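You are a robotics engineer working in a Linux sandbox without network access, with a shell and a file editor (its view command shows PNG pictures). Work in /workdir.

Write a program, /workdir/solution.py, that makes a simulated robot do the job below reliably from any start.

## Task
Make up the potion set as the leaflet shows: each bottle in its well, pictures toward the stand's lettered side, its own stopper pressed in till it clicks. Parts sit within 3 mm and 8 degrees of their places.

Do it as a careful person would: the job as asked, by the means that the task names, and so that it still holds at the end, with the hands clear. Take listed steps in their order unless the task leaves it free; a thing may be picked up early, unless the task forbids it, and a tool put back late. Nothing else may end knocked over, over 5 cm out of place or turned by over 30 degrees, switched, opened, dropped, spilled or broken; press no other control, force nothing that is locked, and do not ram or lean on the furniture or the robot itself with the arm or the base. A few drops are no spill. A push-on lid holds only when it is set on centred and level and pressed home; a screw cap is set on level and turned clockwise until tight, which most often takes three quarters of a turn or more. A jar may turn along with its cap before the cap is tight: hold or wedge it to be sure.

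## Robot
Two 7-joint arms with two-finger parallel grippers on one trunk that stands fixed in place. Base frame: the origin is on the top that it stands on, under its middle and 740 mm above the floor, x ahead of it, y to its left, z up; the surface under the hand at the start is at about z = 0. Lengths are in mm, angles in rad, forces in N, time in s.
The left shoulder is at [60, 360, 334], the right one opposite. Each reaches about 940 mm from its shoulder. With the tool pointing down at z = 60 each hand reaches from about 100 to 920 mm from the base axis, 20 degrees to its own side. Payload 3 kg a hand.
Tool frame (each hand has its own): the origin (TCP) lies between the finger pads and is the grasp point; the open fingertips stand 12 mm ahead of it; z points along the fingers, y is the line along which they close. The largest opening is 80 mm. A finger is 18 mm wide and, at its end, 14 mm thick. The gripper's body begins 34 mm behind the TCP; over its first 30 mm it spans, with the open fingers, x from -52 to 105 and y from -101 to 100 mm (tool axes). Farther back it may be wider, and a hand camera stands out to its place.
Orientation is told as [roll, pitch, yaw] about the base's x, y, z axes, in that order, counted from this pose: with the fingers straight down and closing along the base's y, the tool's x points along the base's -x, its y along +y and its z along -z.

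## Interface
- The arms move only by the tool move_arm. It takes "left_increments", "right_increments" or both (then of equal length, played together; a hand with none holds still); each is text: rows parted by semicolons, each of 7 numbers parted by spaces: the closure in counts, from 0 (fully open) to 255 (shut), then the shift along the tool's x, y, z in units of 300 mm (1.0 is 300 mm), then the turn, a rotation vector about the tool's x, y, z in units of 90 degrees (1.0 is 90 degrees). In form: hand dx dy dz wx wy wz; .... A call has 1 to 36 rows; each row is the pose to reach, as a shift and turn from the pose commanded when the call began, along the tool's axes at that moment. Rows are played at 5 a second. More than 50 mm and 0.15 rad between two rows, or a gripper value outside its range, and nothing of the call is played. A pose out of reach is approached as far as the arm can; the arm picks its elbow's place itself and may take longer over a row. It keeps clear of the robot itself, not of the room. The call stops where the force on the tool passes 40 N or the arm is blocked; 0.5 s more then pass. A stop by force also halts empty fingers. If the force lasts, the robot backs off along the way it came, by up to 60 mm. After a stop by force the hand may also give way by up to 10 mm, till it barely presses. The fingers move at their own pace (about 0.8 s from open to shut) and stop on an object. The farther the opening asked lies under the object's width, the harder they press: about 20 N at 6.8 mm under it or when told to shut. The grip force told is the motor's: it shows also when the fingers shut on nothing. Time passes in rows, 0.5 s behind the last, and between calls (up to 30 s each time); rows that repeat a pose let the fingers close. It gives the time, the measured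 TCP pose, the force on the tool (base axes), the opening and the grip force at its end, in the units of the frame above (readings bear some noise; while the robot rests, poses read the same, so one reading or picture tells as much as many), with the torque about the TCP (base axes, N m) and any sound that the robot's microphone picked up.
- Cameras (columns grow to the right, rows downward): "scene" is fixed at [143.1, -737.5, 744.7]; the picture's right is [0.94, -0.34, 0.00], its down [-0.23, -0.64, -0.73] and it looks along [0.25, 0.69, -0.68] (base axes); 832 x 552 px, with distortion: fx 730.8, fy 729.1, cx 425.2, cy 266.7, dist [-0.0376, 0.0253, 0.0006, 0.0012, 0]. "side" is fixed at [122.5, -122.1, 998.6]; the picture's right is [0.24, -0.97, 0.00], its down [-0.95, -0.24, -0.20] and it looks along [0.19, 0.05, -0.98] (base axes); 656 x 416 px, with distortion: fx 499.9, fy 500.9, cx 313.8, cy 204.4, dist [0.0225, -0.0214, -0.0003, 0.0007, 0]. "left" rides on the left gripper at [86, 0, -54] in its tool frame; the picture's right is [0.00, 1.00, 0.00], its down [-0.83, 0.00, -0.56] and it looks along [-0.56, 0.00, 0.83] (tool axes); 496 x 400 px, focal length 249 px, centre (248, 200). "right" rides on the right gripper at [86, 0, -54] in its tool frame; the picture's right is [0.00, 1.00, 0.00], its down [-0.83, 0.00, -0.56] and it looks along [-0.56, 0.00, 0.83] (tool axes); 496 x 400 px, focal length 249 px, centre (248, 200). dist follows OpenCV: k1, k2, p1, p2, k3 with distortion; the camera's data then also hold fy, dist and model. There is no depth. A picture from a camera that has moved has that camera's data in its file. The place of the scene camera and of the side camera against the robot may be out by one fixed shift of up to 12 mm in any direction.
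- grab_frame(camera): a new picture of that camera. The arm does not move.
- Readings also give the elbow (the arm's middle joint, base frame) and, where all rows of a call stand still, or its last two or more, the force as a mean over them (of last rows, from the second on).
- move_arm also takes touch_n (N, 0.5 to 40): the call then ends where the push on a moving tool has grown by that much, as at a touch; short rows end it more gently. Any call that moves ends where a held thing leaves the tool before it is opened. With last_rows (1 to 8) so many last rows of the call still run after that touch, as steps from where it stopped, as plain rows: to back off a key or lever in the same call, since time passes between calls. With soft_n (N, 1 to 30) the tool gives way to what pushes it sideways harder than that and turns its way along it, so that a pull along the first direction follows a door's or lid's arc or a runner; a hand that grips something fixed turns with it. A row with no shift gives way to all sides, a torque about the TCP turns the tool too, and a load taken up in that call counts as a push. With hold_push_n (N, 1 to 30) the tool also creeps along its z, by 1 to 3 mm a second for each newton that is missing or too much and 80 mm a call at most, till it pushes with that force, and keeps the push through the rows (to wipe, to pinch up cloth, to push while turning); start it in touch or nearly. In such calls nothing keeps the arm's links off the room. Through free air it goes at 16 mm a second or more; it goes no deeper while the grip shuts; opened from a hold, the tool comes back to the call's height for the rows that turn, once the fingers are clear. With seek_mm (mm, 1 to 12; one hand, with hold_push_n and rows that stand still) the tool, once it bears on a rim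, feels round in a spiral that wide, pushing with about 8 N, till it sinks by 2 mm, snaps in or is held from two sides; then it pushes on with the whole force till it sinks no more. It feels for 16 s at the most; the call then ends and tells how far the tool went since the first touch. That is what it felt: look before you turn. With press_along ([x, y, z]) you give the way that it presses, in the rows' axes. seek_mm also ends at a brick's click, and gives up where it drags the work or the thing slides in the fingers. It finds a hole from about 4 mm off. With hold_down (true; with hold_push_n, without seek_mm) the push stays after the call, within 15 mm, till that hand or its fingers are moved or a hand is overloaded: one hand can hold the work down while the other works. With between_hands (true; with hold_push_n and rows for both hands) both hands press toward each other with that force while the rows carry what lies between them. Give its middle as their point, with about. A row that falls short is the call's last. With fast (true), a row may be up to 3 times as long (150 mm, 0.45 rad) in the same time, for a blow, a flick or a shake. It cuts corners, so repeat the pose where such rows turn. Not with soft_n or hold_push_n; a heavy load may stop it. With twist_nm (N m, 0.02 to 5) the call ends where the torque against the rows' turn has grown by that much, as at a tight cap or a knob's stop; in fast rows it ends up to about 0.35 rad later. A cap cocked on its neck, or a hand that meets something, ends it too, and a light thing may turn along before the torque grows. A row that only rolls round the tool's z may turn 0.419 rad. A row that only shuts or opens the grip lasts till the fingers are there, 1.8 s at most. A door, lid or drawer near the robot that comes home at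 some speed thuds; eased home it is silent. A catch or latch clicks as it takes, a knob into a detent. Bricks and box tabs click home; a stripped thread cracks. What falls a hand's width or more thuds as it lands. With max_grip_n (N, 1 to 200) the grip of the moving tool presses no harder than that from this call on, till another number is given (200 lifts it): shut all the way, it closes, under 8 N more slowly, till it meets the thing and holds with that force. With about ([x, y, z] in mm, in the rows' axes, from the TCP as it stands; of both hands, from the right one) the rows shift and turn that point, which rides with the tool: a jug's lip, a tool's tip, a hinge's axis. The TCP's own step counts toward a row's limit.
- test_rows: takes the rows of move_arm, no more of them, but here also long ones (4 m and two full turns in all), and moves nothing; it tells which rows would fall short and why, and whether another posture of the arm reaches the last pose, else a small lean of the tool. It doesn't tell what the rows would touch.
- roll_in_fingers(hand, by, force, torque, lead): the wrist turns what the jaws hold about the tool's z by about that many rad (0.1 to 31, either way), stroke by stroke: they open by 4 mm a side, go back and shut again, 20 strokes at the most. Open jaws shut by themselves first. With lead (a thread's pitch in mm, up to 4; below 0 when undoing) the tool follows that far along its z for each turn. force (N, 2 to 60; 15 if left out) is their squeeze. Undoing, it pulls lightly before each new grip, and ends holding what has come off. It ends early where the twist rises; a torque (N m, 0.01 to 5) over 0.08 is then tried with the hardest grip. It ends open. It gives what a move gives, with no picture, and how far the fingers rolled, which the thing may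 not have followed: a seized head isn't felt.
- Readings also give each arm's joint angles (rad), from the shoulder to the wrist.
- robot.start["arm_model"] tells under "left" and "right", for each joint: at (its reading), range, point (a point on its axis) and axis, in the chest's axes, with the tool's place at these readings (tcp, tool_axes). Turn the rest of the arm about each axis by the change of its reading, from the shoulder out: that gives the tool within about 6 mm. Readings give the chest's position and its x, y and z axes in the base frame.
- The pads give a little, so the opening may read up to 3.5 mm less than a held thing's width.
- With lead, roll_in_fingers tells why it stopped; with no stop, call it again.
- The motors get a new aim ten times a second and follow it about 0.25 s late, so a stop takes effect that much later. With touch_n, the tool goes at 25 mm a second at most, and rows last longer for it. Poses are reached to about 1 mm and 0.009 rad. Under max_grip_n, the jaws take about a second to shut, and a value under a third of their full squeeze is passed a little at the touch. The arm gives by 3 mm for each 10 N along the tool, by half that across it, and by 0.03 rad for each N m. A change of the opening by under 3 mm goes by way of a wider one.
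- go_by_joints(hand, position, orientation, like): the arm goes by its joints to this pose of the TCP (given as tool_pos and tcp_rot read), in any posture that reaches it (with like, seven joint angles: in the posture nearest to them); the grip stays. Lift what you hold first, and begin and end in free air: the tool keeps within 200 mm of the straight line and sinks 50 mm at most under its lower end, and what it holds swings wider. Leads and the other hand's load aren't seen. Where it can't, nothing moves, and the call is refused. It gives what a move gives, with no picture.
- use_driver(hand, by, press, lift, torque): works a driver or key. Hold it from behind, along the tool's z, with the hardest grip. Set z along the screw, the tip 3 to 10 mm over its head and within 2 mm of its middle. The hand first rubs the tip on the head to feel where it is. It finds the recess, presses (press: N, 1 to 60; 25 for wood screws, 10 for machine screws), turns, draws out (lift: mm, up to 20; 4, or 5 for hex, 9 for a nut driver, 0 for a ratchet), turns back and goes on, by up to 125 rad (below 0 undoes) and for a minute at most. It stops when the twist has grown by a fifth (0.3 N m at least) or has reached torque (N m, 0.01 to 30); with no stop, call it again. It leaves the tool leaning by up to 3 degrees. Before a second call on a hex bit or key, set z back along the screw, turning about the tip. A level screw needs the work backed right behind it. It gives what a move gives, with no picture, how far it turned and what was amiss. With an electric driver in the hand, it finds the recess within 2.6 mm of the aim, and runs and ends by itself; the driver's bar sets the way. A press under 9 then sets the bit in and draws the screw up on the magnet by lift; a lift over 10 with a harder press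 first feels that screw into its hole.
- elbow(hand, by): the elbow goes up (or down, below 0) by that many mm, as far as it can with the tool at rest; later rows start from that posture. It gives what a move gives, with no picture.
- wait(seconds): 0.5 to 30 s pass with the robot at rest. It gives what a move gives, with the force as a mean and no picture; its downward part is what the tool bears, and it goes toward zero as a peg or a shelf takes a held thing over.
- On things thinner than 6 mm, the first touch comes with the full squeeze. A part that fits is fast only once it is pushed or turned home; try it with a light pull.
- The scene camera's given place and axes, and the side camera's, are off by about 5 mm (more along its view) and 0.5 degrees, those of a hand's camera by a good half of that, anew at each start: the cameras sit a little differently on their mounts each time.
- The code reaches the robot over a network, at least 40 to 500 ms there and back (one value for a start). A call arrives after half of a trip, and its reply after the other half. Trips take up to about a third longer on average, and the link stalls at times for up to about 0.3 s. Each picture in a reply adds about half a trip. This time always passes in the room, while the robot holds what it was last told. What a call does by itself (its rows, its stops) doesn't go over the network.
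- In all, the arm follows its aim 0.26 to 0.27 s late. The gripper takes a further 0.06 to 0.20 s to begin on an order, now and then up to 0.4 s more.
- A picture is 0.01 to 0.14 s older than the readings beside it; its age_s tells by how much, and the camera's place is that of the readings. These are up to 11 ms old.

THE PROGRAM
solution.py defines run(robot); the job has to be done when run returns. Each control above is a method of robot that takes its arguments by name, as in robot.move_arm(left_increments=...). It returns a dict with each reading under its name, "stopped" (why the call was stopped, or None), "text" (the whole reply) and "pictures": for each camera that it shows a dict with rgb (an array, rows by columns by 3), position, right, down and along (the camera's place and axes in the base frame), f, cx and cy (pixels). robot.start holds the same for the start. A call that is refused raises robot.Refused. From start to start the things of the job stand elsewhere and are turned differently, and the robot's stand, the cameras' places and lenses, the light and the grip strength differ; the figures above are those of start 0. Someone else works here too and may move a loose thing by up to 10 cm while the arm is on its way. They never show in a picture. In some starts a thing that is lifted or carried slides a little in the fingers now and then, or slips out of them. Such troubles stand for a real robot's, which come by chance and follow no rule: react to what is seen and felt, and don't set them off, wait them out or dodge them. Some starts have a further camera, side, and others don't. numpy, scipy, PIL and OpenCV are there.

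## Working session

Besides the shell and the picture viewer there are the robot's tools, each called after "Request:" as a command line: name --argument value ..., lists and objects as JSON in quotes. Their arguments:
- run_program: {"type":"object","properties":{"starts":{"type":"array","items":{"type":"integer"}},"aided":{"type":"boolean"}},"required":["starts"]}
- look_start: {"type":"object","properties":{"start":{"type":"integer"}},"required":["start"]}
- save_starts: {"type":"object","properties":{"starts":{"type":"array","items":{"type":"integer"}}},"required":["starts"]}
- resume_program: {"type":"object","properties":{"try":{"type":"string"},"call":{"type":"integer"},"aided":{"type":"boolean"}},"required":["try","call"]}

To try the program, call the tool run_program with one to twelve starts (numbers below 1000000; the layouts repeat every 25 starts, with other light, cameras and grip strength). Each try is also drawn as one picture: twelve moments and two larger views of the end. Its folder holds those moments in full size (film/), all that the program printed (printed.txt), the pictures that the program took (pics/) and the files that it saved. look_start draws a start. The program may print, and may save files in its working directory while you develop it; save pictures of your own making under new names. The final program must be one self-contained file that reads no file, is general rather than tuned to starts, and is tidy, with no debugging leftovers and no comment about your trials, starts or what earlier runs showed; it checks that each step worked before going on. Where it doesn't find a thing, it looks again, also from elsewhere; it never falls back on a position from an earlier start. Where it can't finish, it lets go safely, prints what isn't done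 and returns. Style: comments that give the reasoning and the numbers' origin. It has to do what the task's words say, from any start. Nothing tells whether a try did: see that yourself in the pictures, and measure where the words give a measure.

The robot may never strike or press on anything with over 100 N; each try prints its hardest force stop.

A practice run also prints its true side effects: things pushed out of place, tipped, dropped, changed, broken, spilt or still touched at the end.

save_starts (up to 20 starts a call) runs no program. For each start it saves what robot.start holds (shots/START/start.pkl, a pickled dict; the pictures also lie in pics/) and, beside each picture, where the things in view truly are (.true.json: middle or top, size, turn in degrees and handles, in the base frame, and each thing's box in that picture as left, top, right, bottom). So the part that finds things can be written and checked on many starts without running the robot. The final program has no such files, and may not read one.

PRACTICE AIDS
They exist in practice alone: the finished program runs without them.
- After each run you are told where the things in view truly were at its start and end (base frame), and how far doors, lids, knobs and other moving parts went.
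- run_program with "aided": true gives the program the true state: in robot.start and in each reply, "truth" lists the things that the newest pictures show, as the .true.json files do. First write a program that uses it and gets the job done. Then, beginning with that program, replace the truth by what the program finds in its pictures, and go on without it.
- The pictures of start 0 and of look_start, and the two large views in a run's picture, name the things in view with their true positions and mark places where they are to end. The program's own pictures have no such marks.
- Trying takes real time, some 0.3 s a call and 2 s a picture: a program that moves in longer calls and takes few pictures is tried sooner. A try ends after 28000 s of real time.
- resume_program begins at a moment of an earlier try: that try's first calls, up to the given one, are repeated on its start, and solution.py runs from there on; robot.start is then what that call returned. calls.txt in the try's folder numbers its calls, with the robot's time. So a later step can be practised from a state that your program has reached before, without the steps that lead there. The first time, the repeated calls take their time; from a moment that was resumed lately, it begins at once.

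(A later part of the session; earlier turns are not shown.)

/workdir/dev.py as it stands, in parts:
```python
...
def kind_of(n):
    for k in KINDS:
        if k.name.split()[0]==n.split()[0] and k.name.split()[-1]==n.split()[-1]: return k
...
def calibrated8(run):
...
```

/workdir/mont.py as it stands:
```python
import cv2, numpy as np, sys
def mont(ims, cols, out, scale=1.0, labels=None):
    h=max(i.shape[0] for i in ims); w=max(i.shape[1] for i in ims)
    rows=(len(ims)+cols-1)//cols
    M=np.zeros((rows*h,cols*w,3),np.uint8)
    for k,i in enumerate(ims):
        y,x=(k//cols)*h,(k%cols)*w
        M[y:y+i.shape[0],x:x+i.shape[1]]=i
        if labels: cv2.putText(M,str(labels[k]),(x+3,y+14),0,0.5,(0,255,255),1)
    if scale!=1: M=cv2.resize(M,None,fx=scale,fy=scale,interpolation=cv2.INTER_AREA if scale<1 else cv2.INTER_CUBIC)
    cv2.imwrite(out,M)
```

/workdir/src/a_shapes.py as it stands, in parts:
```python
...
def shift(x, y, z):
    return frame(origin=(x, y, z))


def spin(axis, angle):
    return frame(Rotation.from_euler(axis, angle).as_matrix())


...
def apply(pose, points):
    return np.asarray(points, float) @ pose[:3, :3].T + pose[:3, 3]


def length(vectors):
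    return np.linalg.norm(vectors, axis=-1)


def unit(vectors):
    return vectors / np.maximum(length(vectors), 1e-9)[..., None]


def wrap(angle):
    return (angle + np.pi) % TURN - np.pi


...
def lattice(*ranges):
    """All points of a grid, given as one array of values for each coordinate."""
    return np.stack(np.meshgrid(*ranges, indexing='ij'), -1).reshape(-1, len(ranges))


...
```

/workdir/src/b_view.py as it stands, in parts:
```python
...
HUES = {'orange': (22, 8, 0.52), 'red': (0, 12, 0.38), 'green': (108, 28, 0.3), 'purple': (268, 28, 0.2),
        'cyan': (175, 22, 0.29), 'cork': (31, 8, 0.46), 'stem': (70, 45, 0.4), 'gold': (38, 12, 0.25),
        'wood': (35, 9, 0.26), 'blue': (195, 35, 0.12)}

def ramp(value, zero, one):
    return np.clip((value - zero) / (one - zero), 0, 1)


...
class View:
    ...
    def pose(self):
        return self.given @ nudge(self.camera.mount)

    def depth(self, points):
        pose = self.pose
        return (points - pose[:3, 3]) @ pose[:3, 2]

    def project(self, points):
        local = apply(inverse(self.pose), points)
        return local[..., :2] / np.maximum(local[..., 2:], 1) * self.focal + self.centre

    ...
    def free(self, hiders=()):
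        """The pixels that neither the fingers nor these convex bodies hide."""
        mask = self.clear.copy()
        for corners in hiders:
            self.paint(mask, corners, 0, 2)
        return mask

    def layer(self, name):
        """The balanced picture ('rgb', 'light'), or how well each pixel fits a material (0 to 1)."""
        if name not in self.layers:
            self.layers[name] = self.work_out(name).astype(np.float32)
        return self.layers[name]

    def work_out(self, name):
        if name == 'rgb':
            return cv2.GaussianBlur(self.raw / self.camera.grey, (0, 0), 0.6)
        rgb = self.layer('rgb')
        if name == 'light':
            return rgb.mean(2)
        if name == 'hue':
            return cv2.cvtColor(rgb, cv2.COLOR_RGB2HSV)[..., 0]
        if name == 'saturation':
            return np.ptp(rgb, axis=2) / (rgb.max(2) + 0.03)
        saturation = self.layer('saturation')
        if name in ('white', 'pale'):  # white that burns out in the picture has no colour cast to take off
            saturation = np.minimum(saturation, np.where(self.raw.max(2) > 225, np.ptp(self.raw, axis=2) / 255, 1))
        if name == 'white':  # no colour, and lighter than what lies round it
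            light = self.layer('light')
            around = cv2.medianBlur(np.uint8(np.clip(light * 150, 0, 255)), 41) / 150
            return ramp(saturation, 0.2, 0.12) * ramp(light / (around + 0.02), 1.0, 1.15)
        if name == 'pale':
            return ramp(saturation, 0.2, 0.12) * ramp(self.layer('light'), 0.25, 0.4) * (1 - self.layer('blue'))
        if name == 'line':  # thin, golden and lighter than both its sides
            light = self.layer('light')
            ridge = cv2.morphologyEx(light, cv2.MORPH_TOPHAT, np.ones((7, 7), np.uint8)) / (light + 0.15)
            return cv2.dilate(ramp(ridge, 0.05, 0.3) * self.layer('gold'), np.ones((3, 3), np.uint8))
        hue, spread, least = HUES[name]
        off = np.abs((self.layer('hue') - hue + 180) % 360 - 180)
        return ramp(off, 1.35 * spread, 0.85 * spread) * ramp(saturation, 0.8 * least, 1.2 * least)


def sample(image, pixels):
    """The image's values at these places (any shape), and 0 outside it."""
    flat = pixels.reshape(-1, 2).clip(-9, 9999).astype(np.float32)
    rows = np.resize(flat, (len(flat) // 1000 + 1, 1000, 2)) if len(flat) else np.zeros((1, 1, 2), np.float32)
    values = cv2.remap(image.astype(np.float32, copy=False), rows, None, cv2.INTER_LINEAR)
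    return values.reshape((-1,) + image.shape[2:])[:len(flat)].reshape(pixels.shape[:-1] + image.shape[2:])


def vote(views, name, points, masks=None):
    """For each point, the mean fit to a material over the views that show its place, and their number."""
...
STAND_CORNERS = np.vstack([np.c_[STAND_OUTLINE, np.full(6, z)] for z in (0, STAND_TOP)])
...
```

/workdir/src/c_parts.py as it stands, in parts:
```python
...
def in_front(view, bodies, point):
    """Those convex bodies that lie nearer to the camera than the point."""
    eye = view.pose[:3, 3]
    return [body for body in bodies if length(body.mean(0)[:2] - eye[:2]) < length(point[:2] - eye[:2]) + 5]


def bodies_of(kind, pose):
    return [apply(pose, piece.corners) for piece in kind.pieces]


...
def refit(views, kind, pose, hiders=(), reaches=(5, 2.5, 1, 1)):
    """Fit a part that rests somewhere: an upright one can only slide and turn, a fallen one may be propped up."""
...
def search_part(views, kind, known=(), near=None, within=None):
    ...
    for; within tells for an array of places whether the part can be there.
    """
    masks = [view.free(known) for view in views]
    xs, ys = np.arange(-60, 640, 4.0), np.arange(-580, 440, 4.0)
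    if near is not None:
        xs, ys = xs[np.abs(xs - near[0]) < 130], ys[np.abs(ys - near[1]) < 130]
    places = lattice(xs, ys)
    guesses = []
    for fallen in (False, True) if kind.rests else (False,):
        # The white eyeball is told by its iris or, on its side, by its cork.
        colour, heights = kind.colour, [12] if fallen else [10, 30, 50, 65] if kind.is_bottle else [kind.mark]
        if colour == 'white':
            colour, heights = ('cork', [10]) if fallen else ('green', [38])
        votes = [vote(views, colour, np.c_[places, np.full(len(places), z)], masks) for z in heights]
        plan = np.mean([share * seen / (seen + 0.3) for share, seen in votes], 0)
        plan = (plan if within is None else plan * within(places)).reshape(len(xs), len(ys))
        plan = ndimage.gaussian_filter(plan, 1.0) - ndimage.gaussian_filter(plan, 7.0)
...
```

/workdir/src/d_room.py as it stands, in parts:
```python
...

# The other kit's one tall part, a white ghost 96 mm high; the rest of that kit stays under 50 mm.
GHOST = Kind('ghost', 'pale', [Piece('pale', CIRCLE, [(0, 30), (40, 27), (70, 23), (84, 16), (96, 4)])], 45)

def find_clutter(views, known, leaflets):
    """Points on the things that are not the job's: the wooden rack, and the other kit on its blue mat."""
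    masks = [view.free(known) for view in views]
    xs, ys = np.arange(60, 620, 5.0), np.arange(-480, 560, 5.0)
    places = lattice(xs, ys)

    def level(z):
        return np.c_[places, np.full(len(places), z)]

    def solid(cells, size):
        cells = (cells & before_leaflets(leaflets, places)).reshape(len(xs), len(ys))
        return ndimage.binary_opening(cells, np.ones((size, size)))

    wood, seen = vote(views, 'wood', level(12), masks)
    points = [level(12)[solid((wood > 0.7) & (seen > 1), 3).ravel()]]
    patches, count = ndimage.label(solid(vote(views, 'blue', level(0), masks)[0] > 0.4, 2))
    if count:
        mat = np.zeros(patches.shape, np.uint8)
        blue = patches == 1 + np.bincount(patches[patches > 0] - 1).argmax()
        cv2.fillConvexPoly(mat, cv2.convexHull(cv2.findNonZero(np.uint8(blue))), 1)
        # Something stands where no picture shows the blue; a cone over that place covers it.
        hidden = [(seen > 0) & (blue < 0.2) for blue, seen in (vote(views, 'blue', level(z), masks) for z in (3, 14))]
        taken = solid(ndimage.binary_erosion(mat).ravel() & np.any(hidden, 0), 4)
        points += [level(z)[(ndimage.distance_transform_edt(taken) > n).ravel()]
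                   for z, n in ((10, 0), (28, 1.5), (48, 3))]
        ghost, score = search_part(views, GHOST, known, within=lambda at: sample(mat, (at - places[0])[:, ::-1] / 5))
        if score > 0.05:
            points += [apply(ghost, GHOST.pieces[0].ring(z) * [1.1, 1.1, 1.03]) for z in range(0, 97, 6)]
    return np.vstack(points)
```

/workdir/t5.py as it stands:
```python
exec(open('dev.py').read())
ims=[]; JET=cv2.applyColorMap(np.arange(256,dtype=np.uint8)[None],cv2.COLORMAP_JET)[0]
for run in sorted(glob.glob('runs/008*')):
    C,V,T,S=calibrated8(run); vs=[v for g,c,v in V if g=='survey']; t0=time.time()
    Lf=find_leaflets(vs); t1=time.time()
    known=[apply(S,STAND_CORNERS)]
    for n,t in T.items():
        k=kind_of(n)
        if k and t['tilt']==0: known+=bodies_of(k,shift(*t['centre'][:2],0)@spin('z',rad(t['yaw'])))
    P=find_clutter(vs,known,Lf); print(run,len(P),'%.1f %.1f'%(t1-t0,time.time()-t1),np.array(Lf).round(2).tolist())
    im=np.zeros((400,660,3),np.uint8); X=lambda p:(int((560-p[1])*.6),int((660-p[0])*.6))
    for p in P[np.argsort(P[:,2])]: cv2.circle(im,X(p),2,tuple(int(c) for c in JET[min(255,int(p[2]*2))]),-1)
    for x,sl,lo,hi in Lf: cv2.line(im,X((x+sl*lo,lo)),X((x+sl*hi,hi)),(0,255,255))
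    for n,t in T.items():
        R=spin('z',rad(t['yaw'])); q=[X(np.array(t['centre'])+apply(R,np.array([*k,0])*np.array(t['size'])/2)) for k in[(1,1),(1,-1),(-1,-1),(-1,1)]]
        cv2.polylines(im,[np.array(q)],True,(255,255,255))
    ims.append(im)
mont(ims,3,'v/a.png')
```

View /workdir/v/a.png

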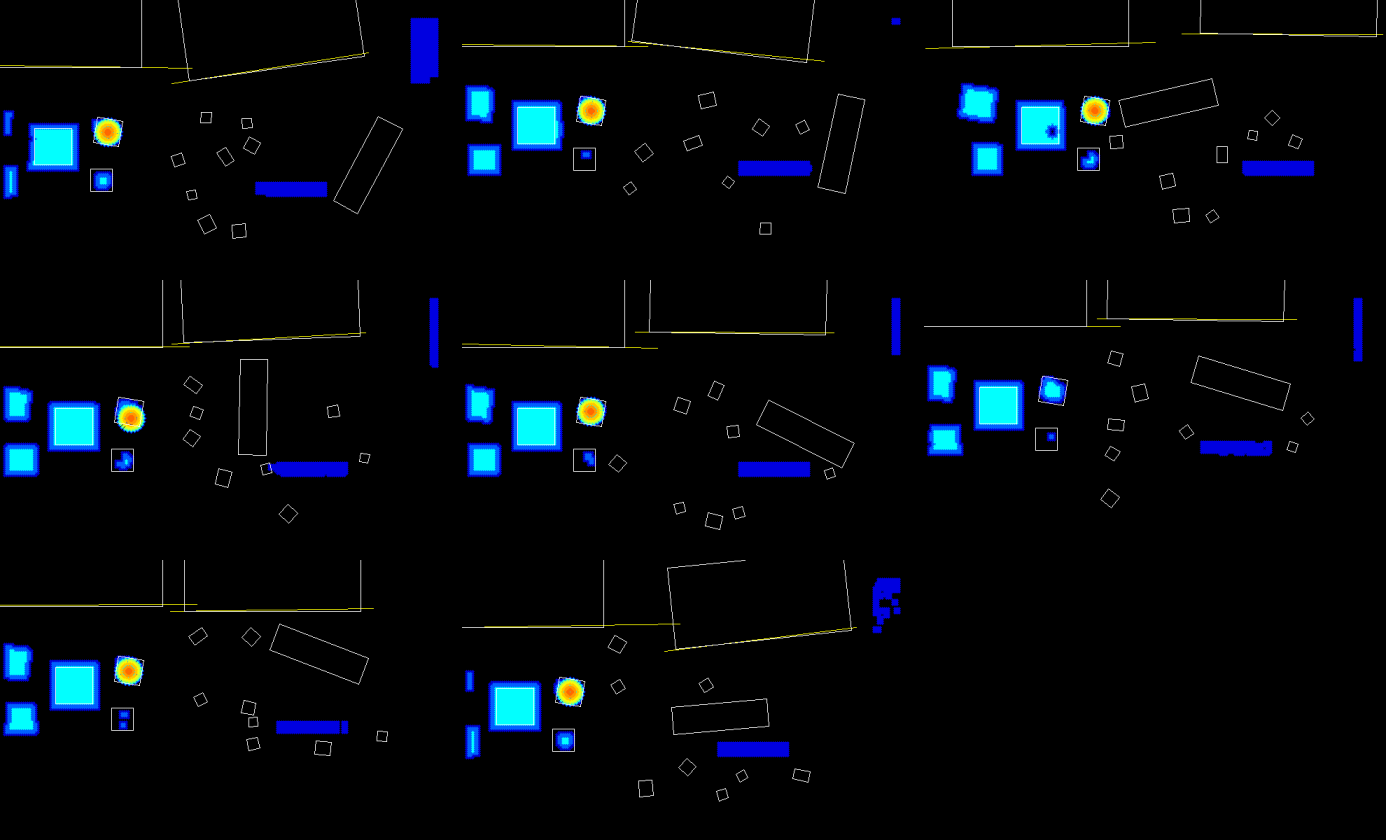

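```bash
cd /workdir && python - <<'E'
s=open('src/b_view.py').read()
s=s.replace("'blue': (195, 35, 0.12)","'blue': (195, 18, 0.12)").replace(" * (1 - self.layer('blue'))","")
open('src/b_view.py','w').write(s)
s=open('src/d_room.py').read()
i=s.index("# The other kit's one tall part"); j=s.index('def find_clutter')
s=s[:i]+s[j:]
i=s.index("        # Something stands where")
s=s[:i]+'''        # Something stands where the pictures show no blue.  The white ghost is
        # 96 mm high and 61 mm wide; the rest of that kit stays under 50 mm.
        blue, seen = vote(views, 'blue', level(2), masks)
        things, count = ndimage.label(solid(ndimage.binary_erosion(mat).ravel() & (seen > 0) & (blue < 0.25), 5))
        inward = ndimage.distance_transform_edt(things).ravel()
        points += [level(z)[inward > cells] for z, cells in ((10, 0), (28, 1.5), (48, 3))]
        for number in range(1, count + 1):
            x, y = places[things.ravel() == number].mean(0)
            if vote(views, 'pale', lattice([x], [y], range(10, 70, 10)), masks)[0].mean() > 0.5:
                points += [np.c_[CIRCLE * radius + [x, y], np.full(len(CIRCLE), z)] for z, radius in
                           ((10, 33), (25, 32), (40, 31), (55, 29), (70, 27), (82, 22), (92, 14), (100, 6))]
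    return np.vstack(points)
'''
open('src/d_room.py','w').write(s)
s=open('src/c_parts.py').read()
s=s.replace("    for fallen in (False, True) if kind.rests else (False,):","    for fallen in (False, True):")
open('src/c_parts.py','w').write(s)
E
timeout 200 python t5.py >/dev/null; python -c "
import cv2; im=cv2.imread('v/a.png'); cv2.imwrite('v/a.png',cv2.resize(im,None,fx=.7,fy=.7,interpolation=cv2.INTER_AREA))"
cat > t7.py <<'E'
exec(open('dev.py').read())
ims=[]
for run in ('runs/005_start0','runs/008_start15','runs/008_start21'):
    C,V,T,S=calibrated8(run)
    if '005' in run:
        for h in C: C[h].grey=np.array([180,168,155.])
    for k in BOTTLES:
        t=[t for n,t in T.items() if kind_of(n) is k][0]; P=shift(*t['centre'][:2],0)@spin('z',rad(t['yaw'])); c=np.array(t['centre'])
        vs=[v for g,_,v in V if 45<v.depth(c) and sample(v.clear,v.project(c[None]))[0]>.5]
        vs.sort(key=lambda v:-unit(v.pose[:3,3]-c)@-P[:3,1]/length(v.pose[:3,3]-c)); v=vs[0]
        P2,_=refit(vs[:3],k,P); 
        sec=k.pieces[0].section; x=np.arange(-16,16,.125); z=np.arange(55,0,-.125)
        low=sec[sec[:,1]<=1e-6]; low=low[np.argsort(low[:,0])]; y=np.interp(x,*low.T)
        G=np.stack(np.broadcast_arrays(x[None],y[None],z[:,None]),-1)
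        im=np.uint8(sample(v.raw,v.project(apply(P2,G))))[:,:,::-1].copy()
        for zz in range(10,55,10): im[int((55-zz)*8)]=(255,255,0)
        for xx in (-10,0,10): im[:,int((xx+16)*8)]=(255,255,0)
        ims.append(im)
mont(ims,6,'v/b.png',.9)
E
python t7.py
```

```text
(no output)
```

View /workdir/v/a.png

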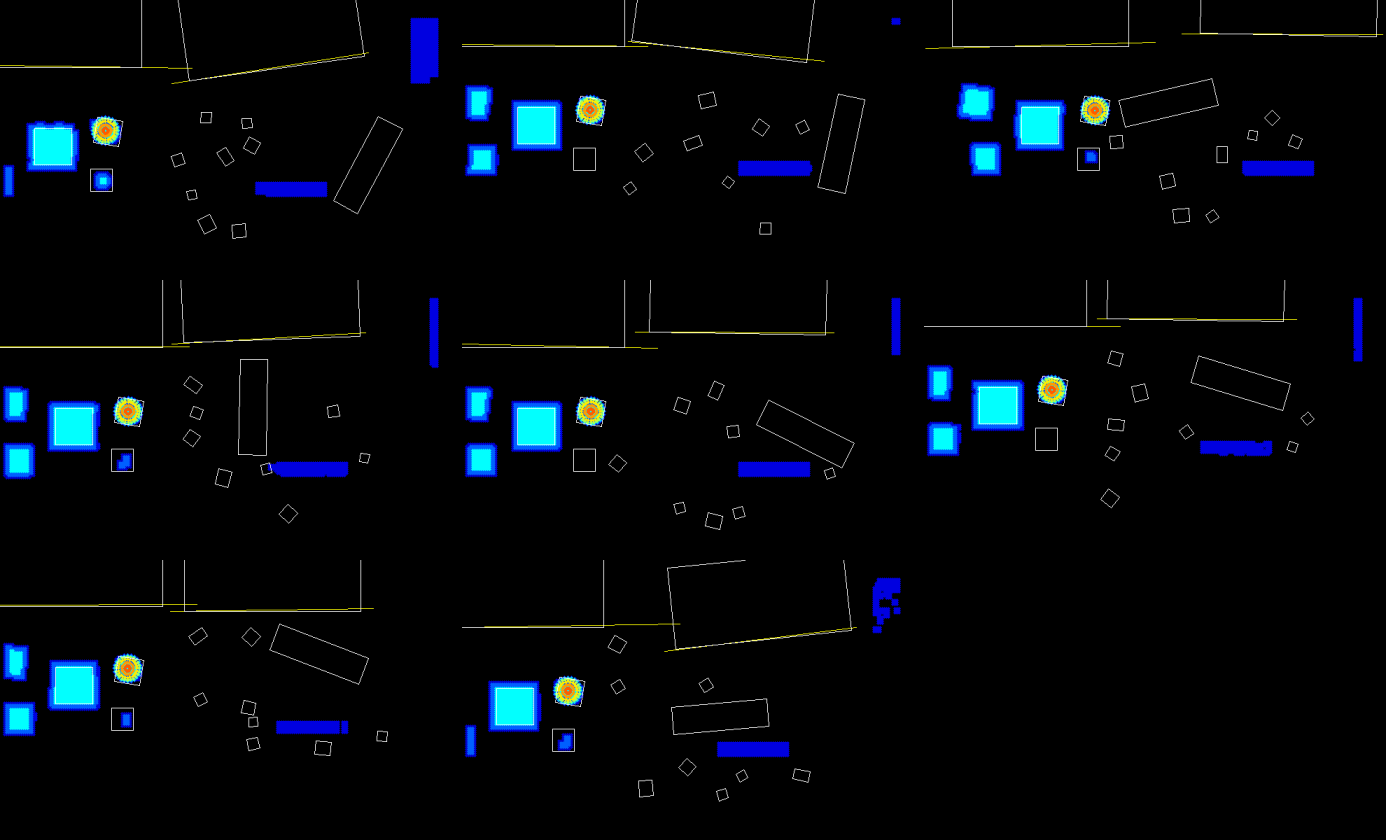

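View /workdir/v/b.png

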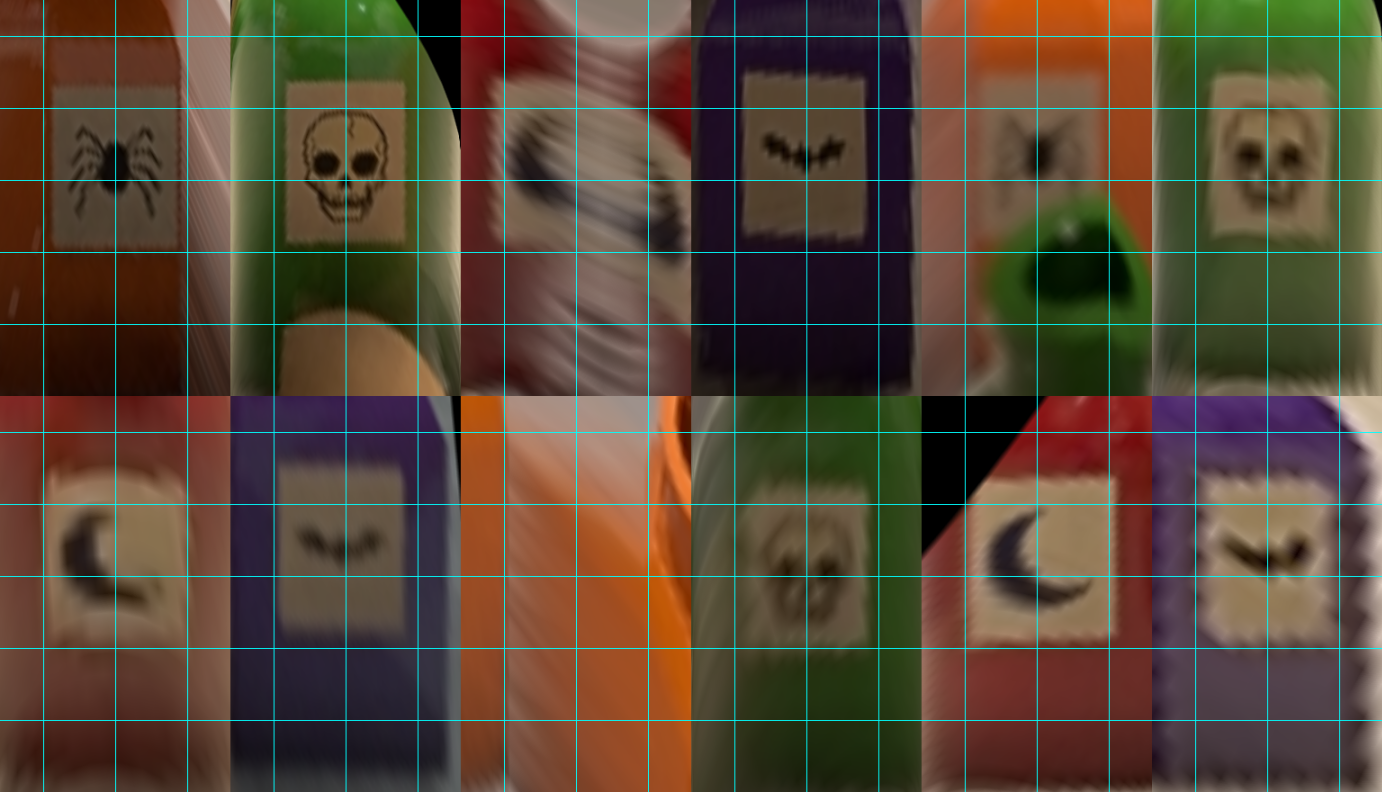

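```bash
cd /workdir && sed -i 's/(seen > 0) \& (blue < 0.25), 5))/(seen > 0) \& (blue < 0.45), 5))/' src/d_room.py && timeout 200 python t5.py >/dev/null; python -c "
import cv2; im=cv2.imread('v/a.png'); cv2.imwrite('v/a.png',cv2.resize(im,None,fx=.6,fy=.6,interpolation=cv2.INTER_AREA))"
cat >> src/c_parts.py <<'E'


def label_evidence(views, kind, pose, hiders=()):
    """For each turn of the bottle about its axis that leaves its shape as it is: is the picture on -y then?

    Gives the turns, the evidence (above 0 for, below 0 against) and how well that side was seen.
    The label is cream, 17 mm wide (20 on the oval) and reaches from 21.5 to 44 mm.
    """
    turns = np.array(kind.flats) + TURN / 4 if kind.flats else np.arange(0, TURN, rad(1))
    front = kind.pieces[0].section[kind.pieces[0].section[:, 1] < 1e-6]
    front = front[np.argsort(front[:, 0])]
    edge = 10 if kind.colour == 'red' else 8.5
    label = lattice(np.linspace(2, 2 * edge - 2, 7) - edge, np.linspace(24, 41.5, 6))
    around = lattice(np.linspace(-6, 6, 5), [12, 17, 47])
    if not kind.flats:  # the round one can be turned anyhow, so the label's sides are needed too
        label = np.vstack([label] + 2 * [lattice([-edge + 0.6, edge - 0.6], np.linspace(24, 41.5, 6))])
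        around = np.vstack([around] + [lattice([-edge - k, edge + k], np.linspace(24, 41.5, 6)) for k in (0.6, 1.5, 3)])
    x, z = np.vstack([label, around]).T
    patch = np.c_[x, np.interp(x, *front.T), z]
    poses = np.array([pose @ spin('z', turn) for turn in turns])
    points = patch @ poses[:, :3, :3].transpose(0, 2, 1) + poses[:, None, :3, 3]
    evidence, seen = np.zeros(len(turns)), np.zeros(len(turns))
    for view in views:
        middle = points[:, :len(label)].mean(1)
        depth = view.depth(middle)
        if depth.min() < 30:
            continue
        pixels = view.project(points)
        shown = sample(view.free(in_front(view, hiders, pose[:3, 3])), pixels) > 0.9
        # Gloss thins the bottle's colour out but keeps its hue, which the label has not.
        own = sample(view.layer('tint ' + kind.colour), pixels)
        on, off = ((own * shown)[:, part].sum(1) / np.maximum(shown[:, part].sum(1), 1)
                   for part in (np.s_[:len(label)], np.s_[len(label):]))
        facing = -(unit(view.pose[:3, 3] - middle) * poses[:, :3, 1]).sum(1)
        weight = ramp(facing, 0.25, 0.6) * ramp(shown.mean(1), 0.5, 0.9) * ramp(depth, 600, 200) * ramp(off, 0.2, 0.6)
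        evidence += weight * (1 - 2 * np.minimum(on / np.maximum(off, 0.05), 1))
        seen += weight
    return turns, evidence, seen
E
python - <<'E'
s=open('/workdir/src/b_view.py').read()
s=s.replace('''        hue, spread, least = HUES[name]
''','''        hue, spread, least = HUES[name.split()[-1]]
        least *= 0.6 if name.startswith('tint') else 1
''')
open('/workdir/src/b_view.py','w').write(s)
E
cat > t8.py <<'E'
exec(open('dev.py').read())
for run in sorted(glob.glob('runs/008*')):
    C,V,T,S=calibrated8(run); vs=[v for g,c,v in V]; print(run)
    Ps={}
    for n,t in T.items():
        k=kind_of(n)
        if k and t['tilt']==0: Ps[k]=refit(vs,k,shift(*t['centre'][:2],0)@spin('z',rad(t['yaw'])))[0]
    for k in BOTTLES:
        hid=[b for o,P in Ps.items() if o is not k for b in bodies_of(o,P)]+[apply(S,STAND_CORNERS)]
        tu,ev,se=label_evidence(vs,k,Ps[k],hid); tu=np.degrees(wrap(tu))
        if k.flats: o=np.argsort(abs(tu)); print('  ',k.name[:6],' '.join('%5.2f/%4.2f'%(ev[i],se[i]) for i in o))
        else: i=ev.argmax(); print('   round best %.0f %.2f/%.2f'%(tu[i],ev[i],se[i]),' at0 %.2f/%.2f'%(ev[0],se[0]),'other max %.2f'%ev[abs(tu)>60].max())
E
python t8.py
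```

```text
runs/008_start1
   six-si  0.00/0.00 -0.62/0.62  0.00/0.00  0.00/0.00 -0.58/0.58 -0.59/0.59
   round best -1 0.92/1.39  at0 0.91/1.35 other max 0.00
   oval b  0.27/0.27 -0.43/0.43
   square  0.53/0.54 -0.27/0.27 -0.07/0.07 -4.15/4.15
runs/008_start13
   six-si  1.72/3.68 -1.07/1.07 -3.24/3.24 -0.03/0.03 -0.43/0.43  0.00/0.00
   round best 0 0.00/0.00  at0 0.00/0.00 other max 0.00
   oval b  0.00/0.00 -0.01/0.01
   square  0.26/0.26 -1.86/1.86 -0.19/0.19  0.00/0.00
runs/008_start15
   six-si  0.84/1.12 -0.79/0.79 -1.31/1.31 -0.18/0.18 -0.32/0.33  0.00/0.00
   round best 1 0.95/1.09  at0 0.94/1.06 other max 0.00
   oval b  0.70/0.71 -3.68/3.69
   square  0.55/0.56 -0.23/0.23 -3.85/3.85  0.00/0.00
runs/008_start16
   six-si  0.33/0.58 -1.11/1.11  0.00/0.00  0.00/0.00 -1.95/1.95 -0.08/0.08
   round best 0 0.00/0.00  at0 0.00/0.00 other max 0.00
   oval b  0.30/0.37 -0.35/0.35
   square  1.70/1.70 -1.38/1.62  0.00/0.00 -0.19/0.19
runs/008_start18
   six-si  0.00/0.00 -0.39/0.39  0.00/0.00 -1.49/1.50 -1.13/1.13 -1.97/1.97
   round best -1 1.79/1.81  at0 1.78/1.81 other max 0.00
   oval b  4.14/4.17 -0.69/0.69
   square  0.00/0.00  0.00/0.00 -1.12/1.12 -0.67/0.67
runs/008_start2
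   six-si  0.35/0.56  0.00/0.00 -0.34/0.34 -1.82/1.82  0.00/0.00 -2.44/2.44
   round best 2 0.70/0.87  at0 0.67/0.89 other max 0.00
   oval b  0.00/0.00  0.00/0.00
   square  0.00/0.00 -1.17/1.17  0.00/0.00 -2.11/2.11
runs/008_start21
   six-si  0.00/0.00 -0.46/0.46  0.00/0.00 -0.72/0.72 -1.57/1.57 -2.37/2.37
   round best 3 1.13/1.51  at0 0.94/1.37 other max 0.00
   oval b  3.19/3.39  0.00/0.00
   square  0.30/0.30 -1.47/1.47 -3.25/3.25  0.00/0.00
runs/008_start7
   six-si  0.75/1.30  0.00/0.00 -1.62/1.62 -0.47/0.47  0.00/0.00  0.00/0.00
   round best 0 2.48/3.03  at0 2.48/3.03 other max 0.00
   oval b  0.00/0.00 -0.32/0.32
   square  1.00/1.01  0.00/0.00 -2.76/2.76  0.00/0.00
```

View /workdir/v/a.png

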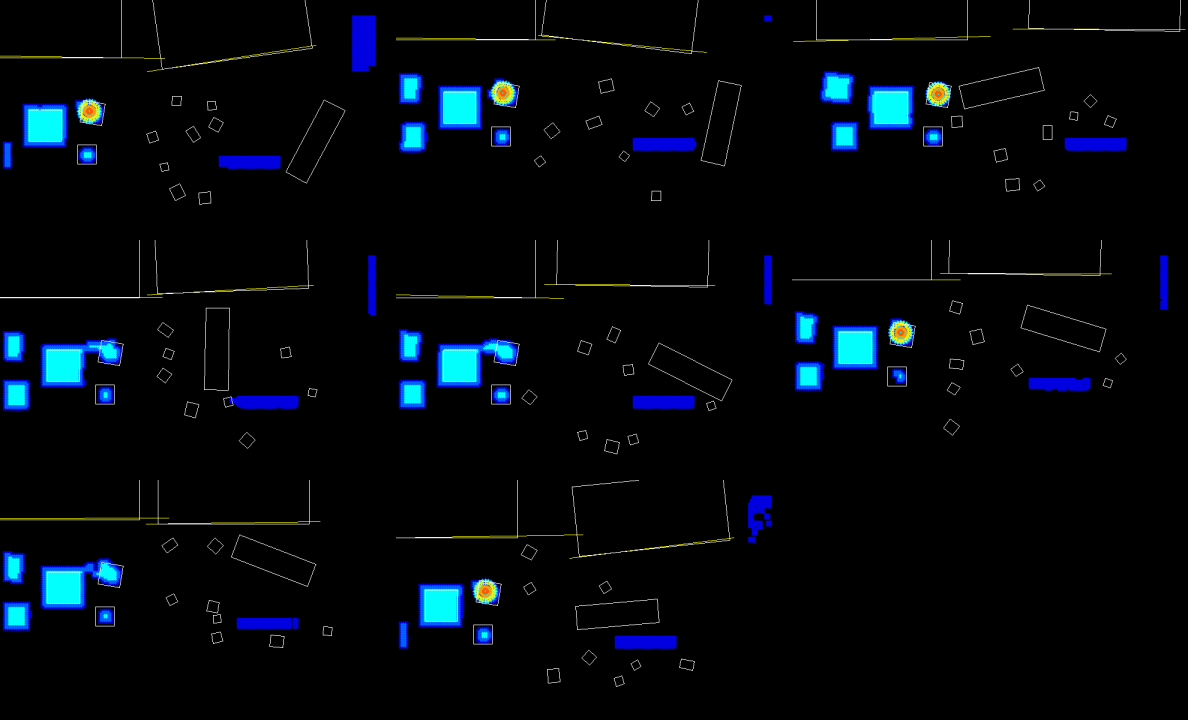

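```bash
cd /workdir && python - <<'E'
s=open('src/d_room.py').read()
i=s.index("        things, count = ndimage.label")
s=s[:i]+'''        taken = solid(ndimage.binary_erosion(mat).ravel() & (seen > 0) & (blue < 0.45), 5)
        inward = ndimage.distance_transform_edt(taken).ravel()
        points += [level(z)[inward > cells] for z, cells in ((10, 0), (28, 1.5), (48, 3))]
        pale = np.mean([vote(views, 'pale', level(z), masks)[0] for z in (5, 25, 45, 65)], 0) ** 2 * (1 - blue)
        pale = ndimage.gaussian_filter(pale.reshape(taken.shape) * taken, 3.5)
        if pale.max() > 0.15:
            points += [np.c_[CIRCLE * radius + places[pale.argmax()], np.full(len(CIRCLE), z)] for z, radius in
                       ((10, 34), (25, 33), (40, 32), (55, 30), (70, 28), (82, 23), (92, 15), (100, 6))]
    return np.vstack(points)
'''
open('src/d_room.py','w').write(s)
E
cat > t9.py <<'E'
exec(open('t5.py').read().replace("    im=np.zeros","    print('ghost',P[P[:,2]==100].mean(0)[:2]-T['ghost shade']['centre'][:2]); continue\n    im=np.zeros").replace("mont(ims","#"))
E
python t9.py | grep ghost; cat runs/008_start1/calls.txt | head -5 | cut -c1-200; grep -h "test\|short" runs/00[1-7]*/printed.txt | cut -c1-420 | sort | uniq | head -14
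```

```text
ghost [-1.  2.]
ghost [-1.  2.]
ghost [-1.  2.]
ghost [-1.  2.]
ghost [-1.  2.]
ghost [-1.  2.]
ghost [4. 2.]
ghost [-1.  2.]
1 1.3 s move_arm
2 2.5 s move_arm
3 6.3 s move_arm
4 8.5 s move_arm
5 11.1 s move_arm
-0.20000000000000062 left hand would fall short: row 2, 3 (row 2: the arm would meet the other arm; short by 22.0 mm and 0.0 rad; no clear posture reaches the last pose from here; it does with the tool turned by [-0.506, 0.105, 0.0] rad about the base axes)
-0.6000000000000005 left hand would fall short: row 2, 3 (row 2: the arm would meet the other arm; short by 20.0 mm and 0.0 rad; no clear posture reaches the last pose from here)
-1.0000000000000004 left hand would fall short: row 2, 3 (row 2: the arm would meet the other arm; short by 20.0 mm and 0.0 rad; no clear posture reaches the last pose from here; it does with the tool turned by [-0.506, 0.105, 0.0] rad about the base axes)
-1.4000000000000004 left hand would fall short: row 2, 3 (row 2: the arm would meet the other arm; short by 20.0 mm and 0.0 rad; no clear posture reaches the last pose from here; it does with the tool turned by [-0.052, 0.262, 0.0] rad about the base axes)
-1.8000000000000003 left hand would fall short: row 2, 3 (row 2: the arm would meet the other arm; short by 22.0 mm and 0.0 rad; another posture of the arm reaches the last pose)
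-2.2 left hand would fall short: row 2, 3 (row 2: the arm would meet the other arm; short by 22.0 mm and 0.0 rad; another posture of the arm reaches the last pose)
-2.6 left hand would fall short: row 2, 3 (row 2: the arm would meet the other arm; short by 23.0 mm and 0.0 rad; another posture of the arm reaches the last pose)
-3.0 left hand would fall short: row 2, 3 (row 2: the arm would meet the other arm; short by 20.0 mm and 0.0 rad; no clear posture reaches the last pose from here; it does with the tool turned by [-0.262, -0.035, 0.0] rad about the base axes)
0.1999999999999993 left hand would fall short: row 2, 3 (row 2: the arm would meet the other arm; short by 22.0 mm and 0.0 rad; no clear posture reaches the last pose from here; it does with the tool turned by [-0.262, -0.052, 0.0] rad about the base axes)
0.5999999999999992 left hand would fall short: row 2, 3 (row 2: the arm would meet the other arm; short by 23.0 mm and 0.0 rad; no clear posture reaches the last pose from here; it does with the tool turned by [-0.506, 0.105, 0.0] rad about the base axes)
[-30, 0, 250] left hand would fall short: row 4, 5 (row 4: the arm would meet the robot's body; short by 10.0 mm and 0.035 rad; no clear posture reaches the last pose from here)
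[0, 0, 60] left hand would fall short: row 4, 5 (row 4: the arm would meet the robot's body; short by 15.0 mm and 0.052 rad; no clear posture reaches the last pose from here)
[40, 0, 130] left hand would fall short: row 4 (row 4: the arm would meet the robot's body; short by 61.0 mm and 0.262 rad; no clear posture reaches the last pose from here)
[60, 0, 200] left hand would fall short: row 4 (row 4: the arm would meet the robot's body; short by 29.0 mm and 0.14 rad; no clear posture reaches the last pose from here; it does with the tool turned by [0.0, 0.524, 0.0] rad about the base axes)
```

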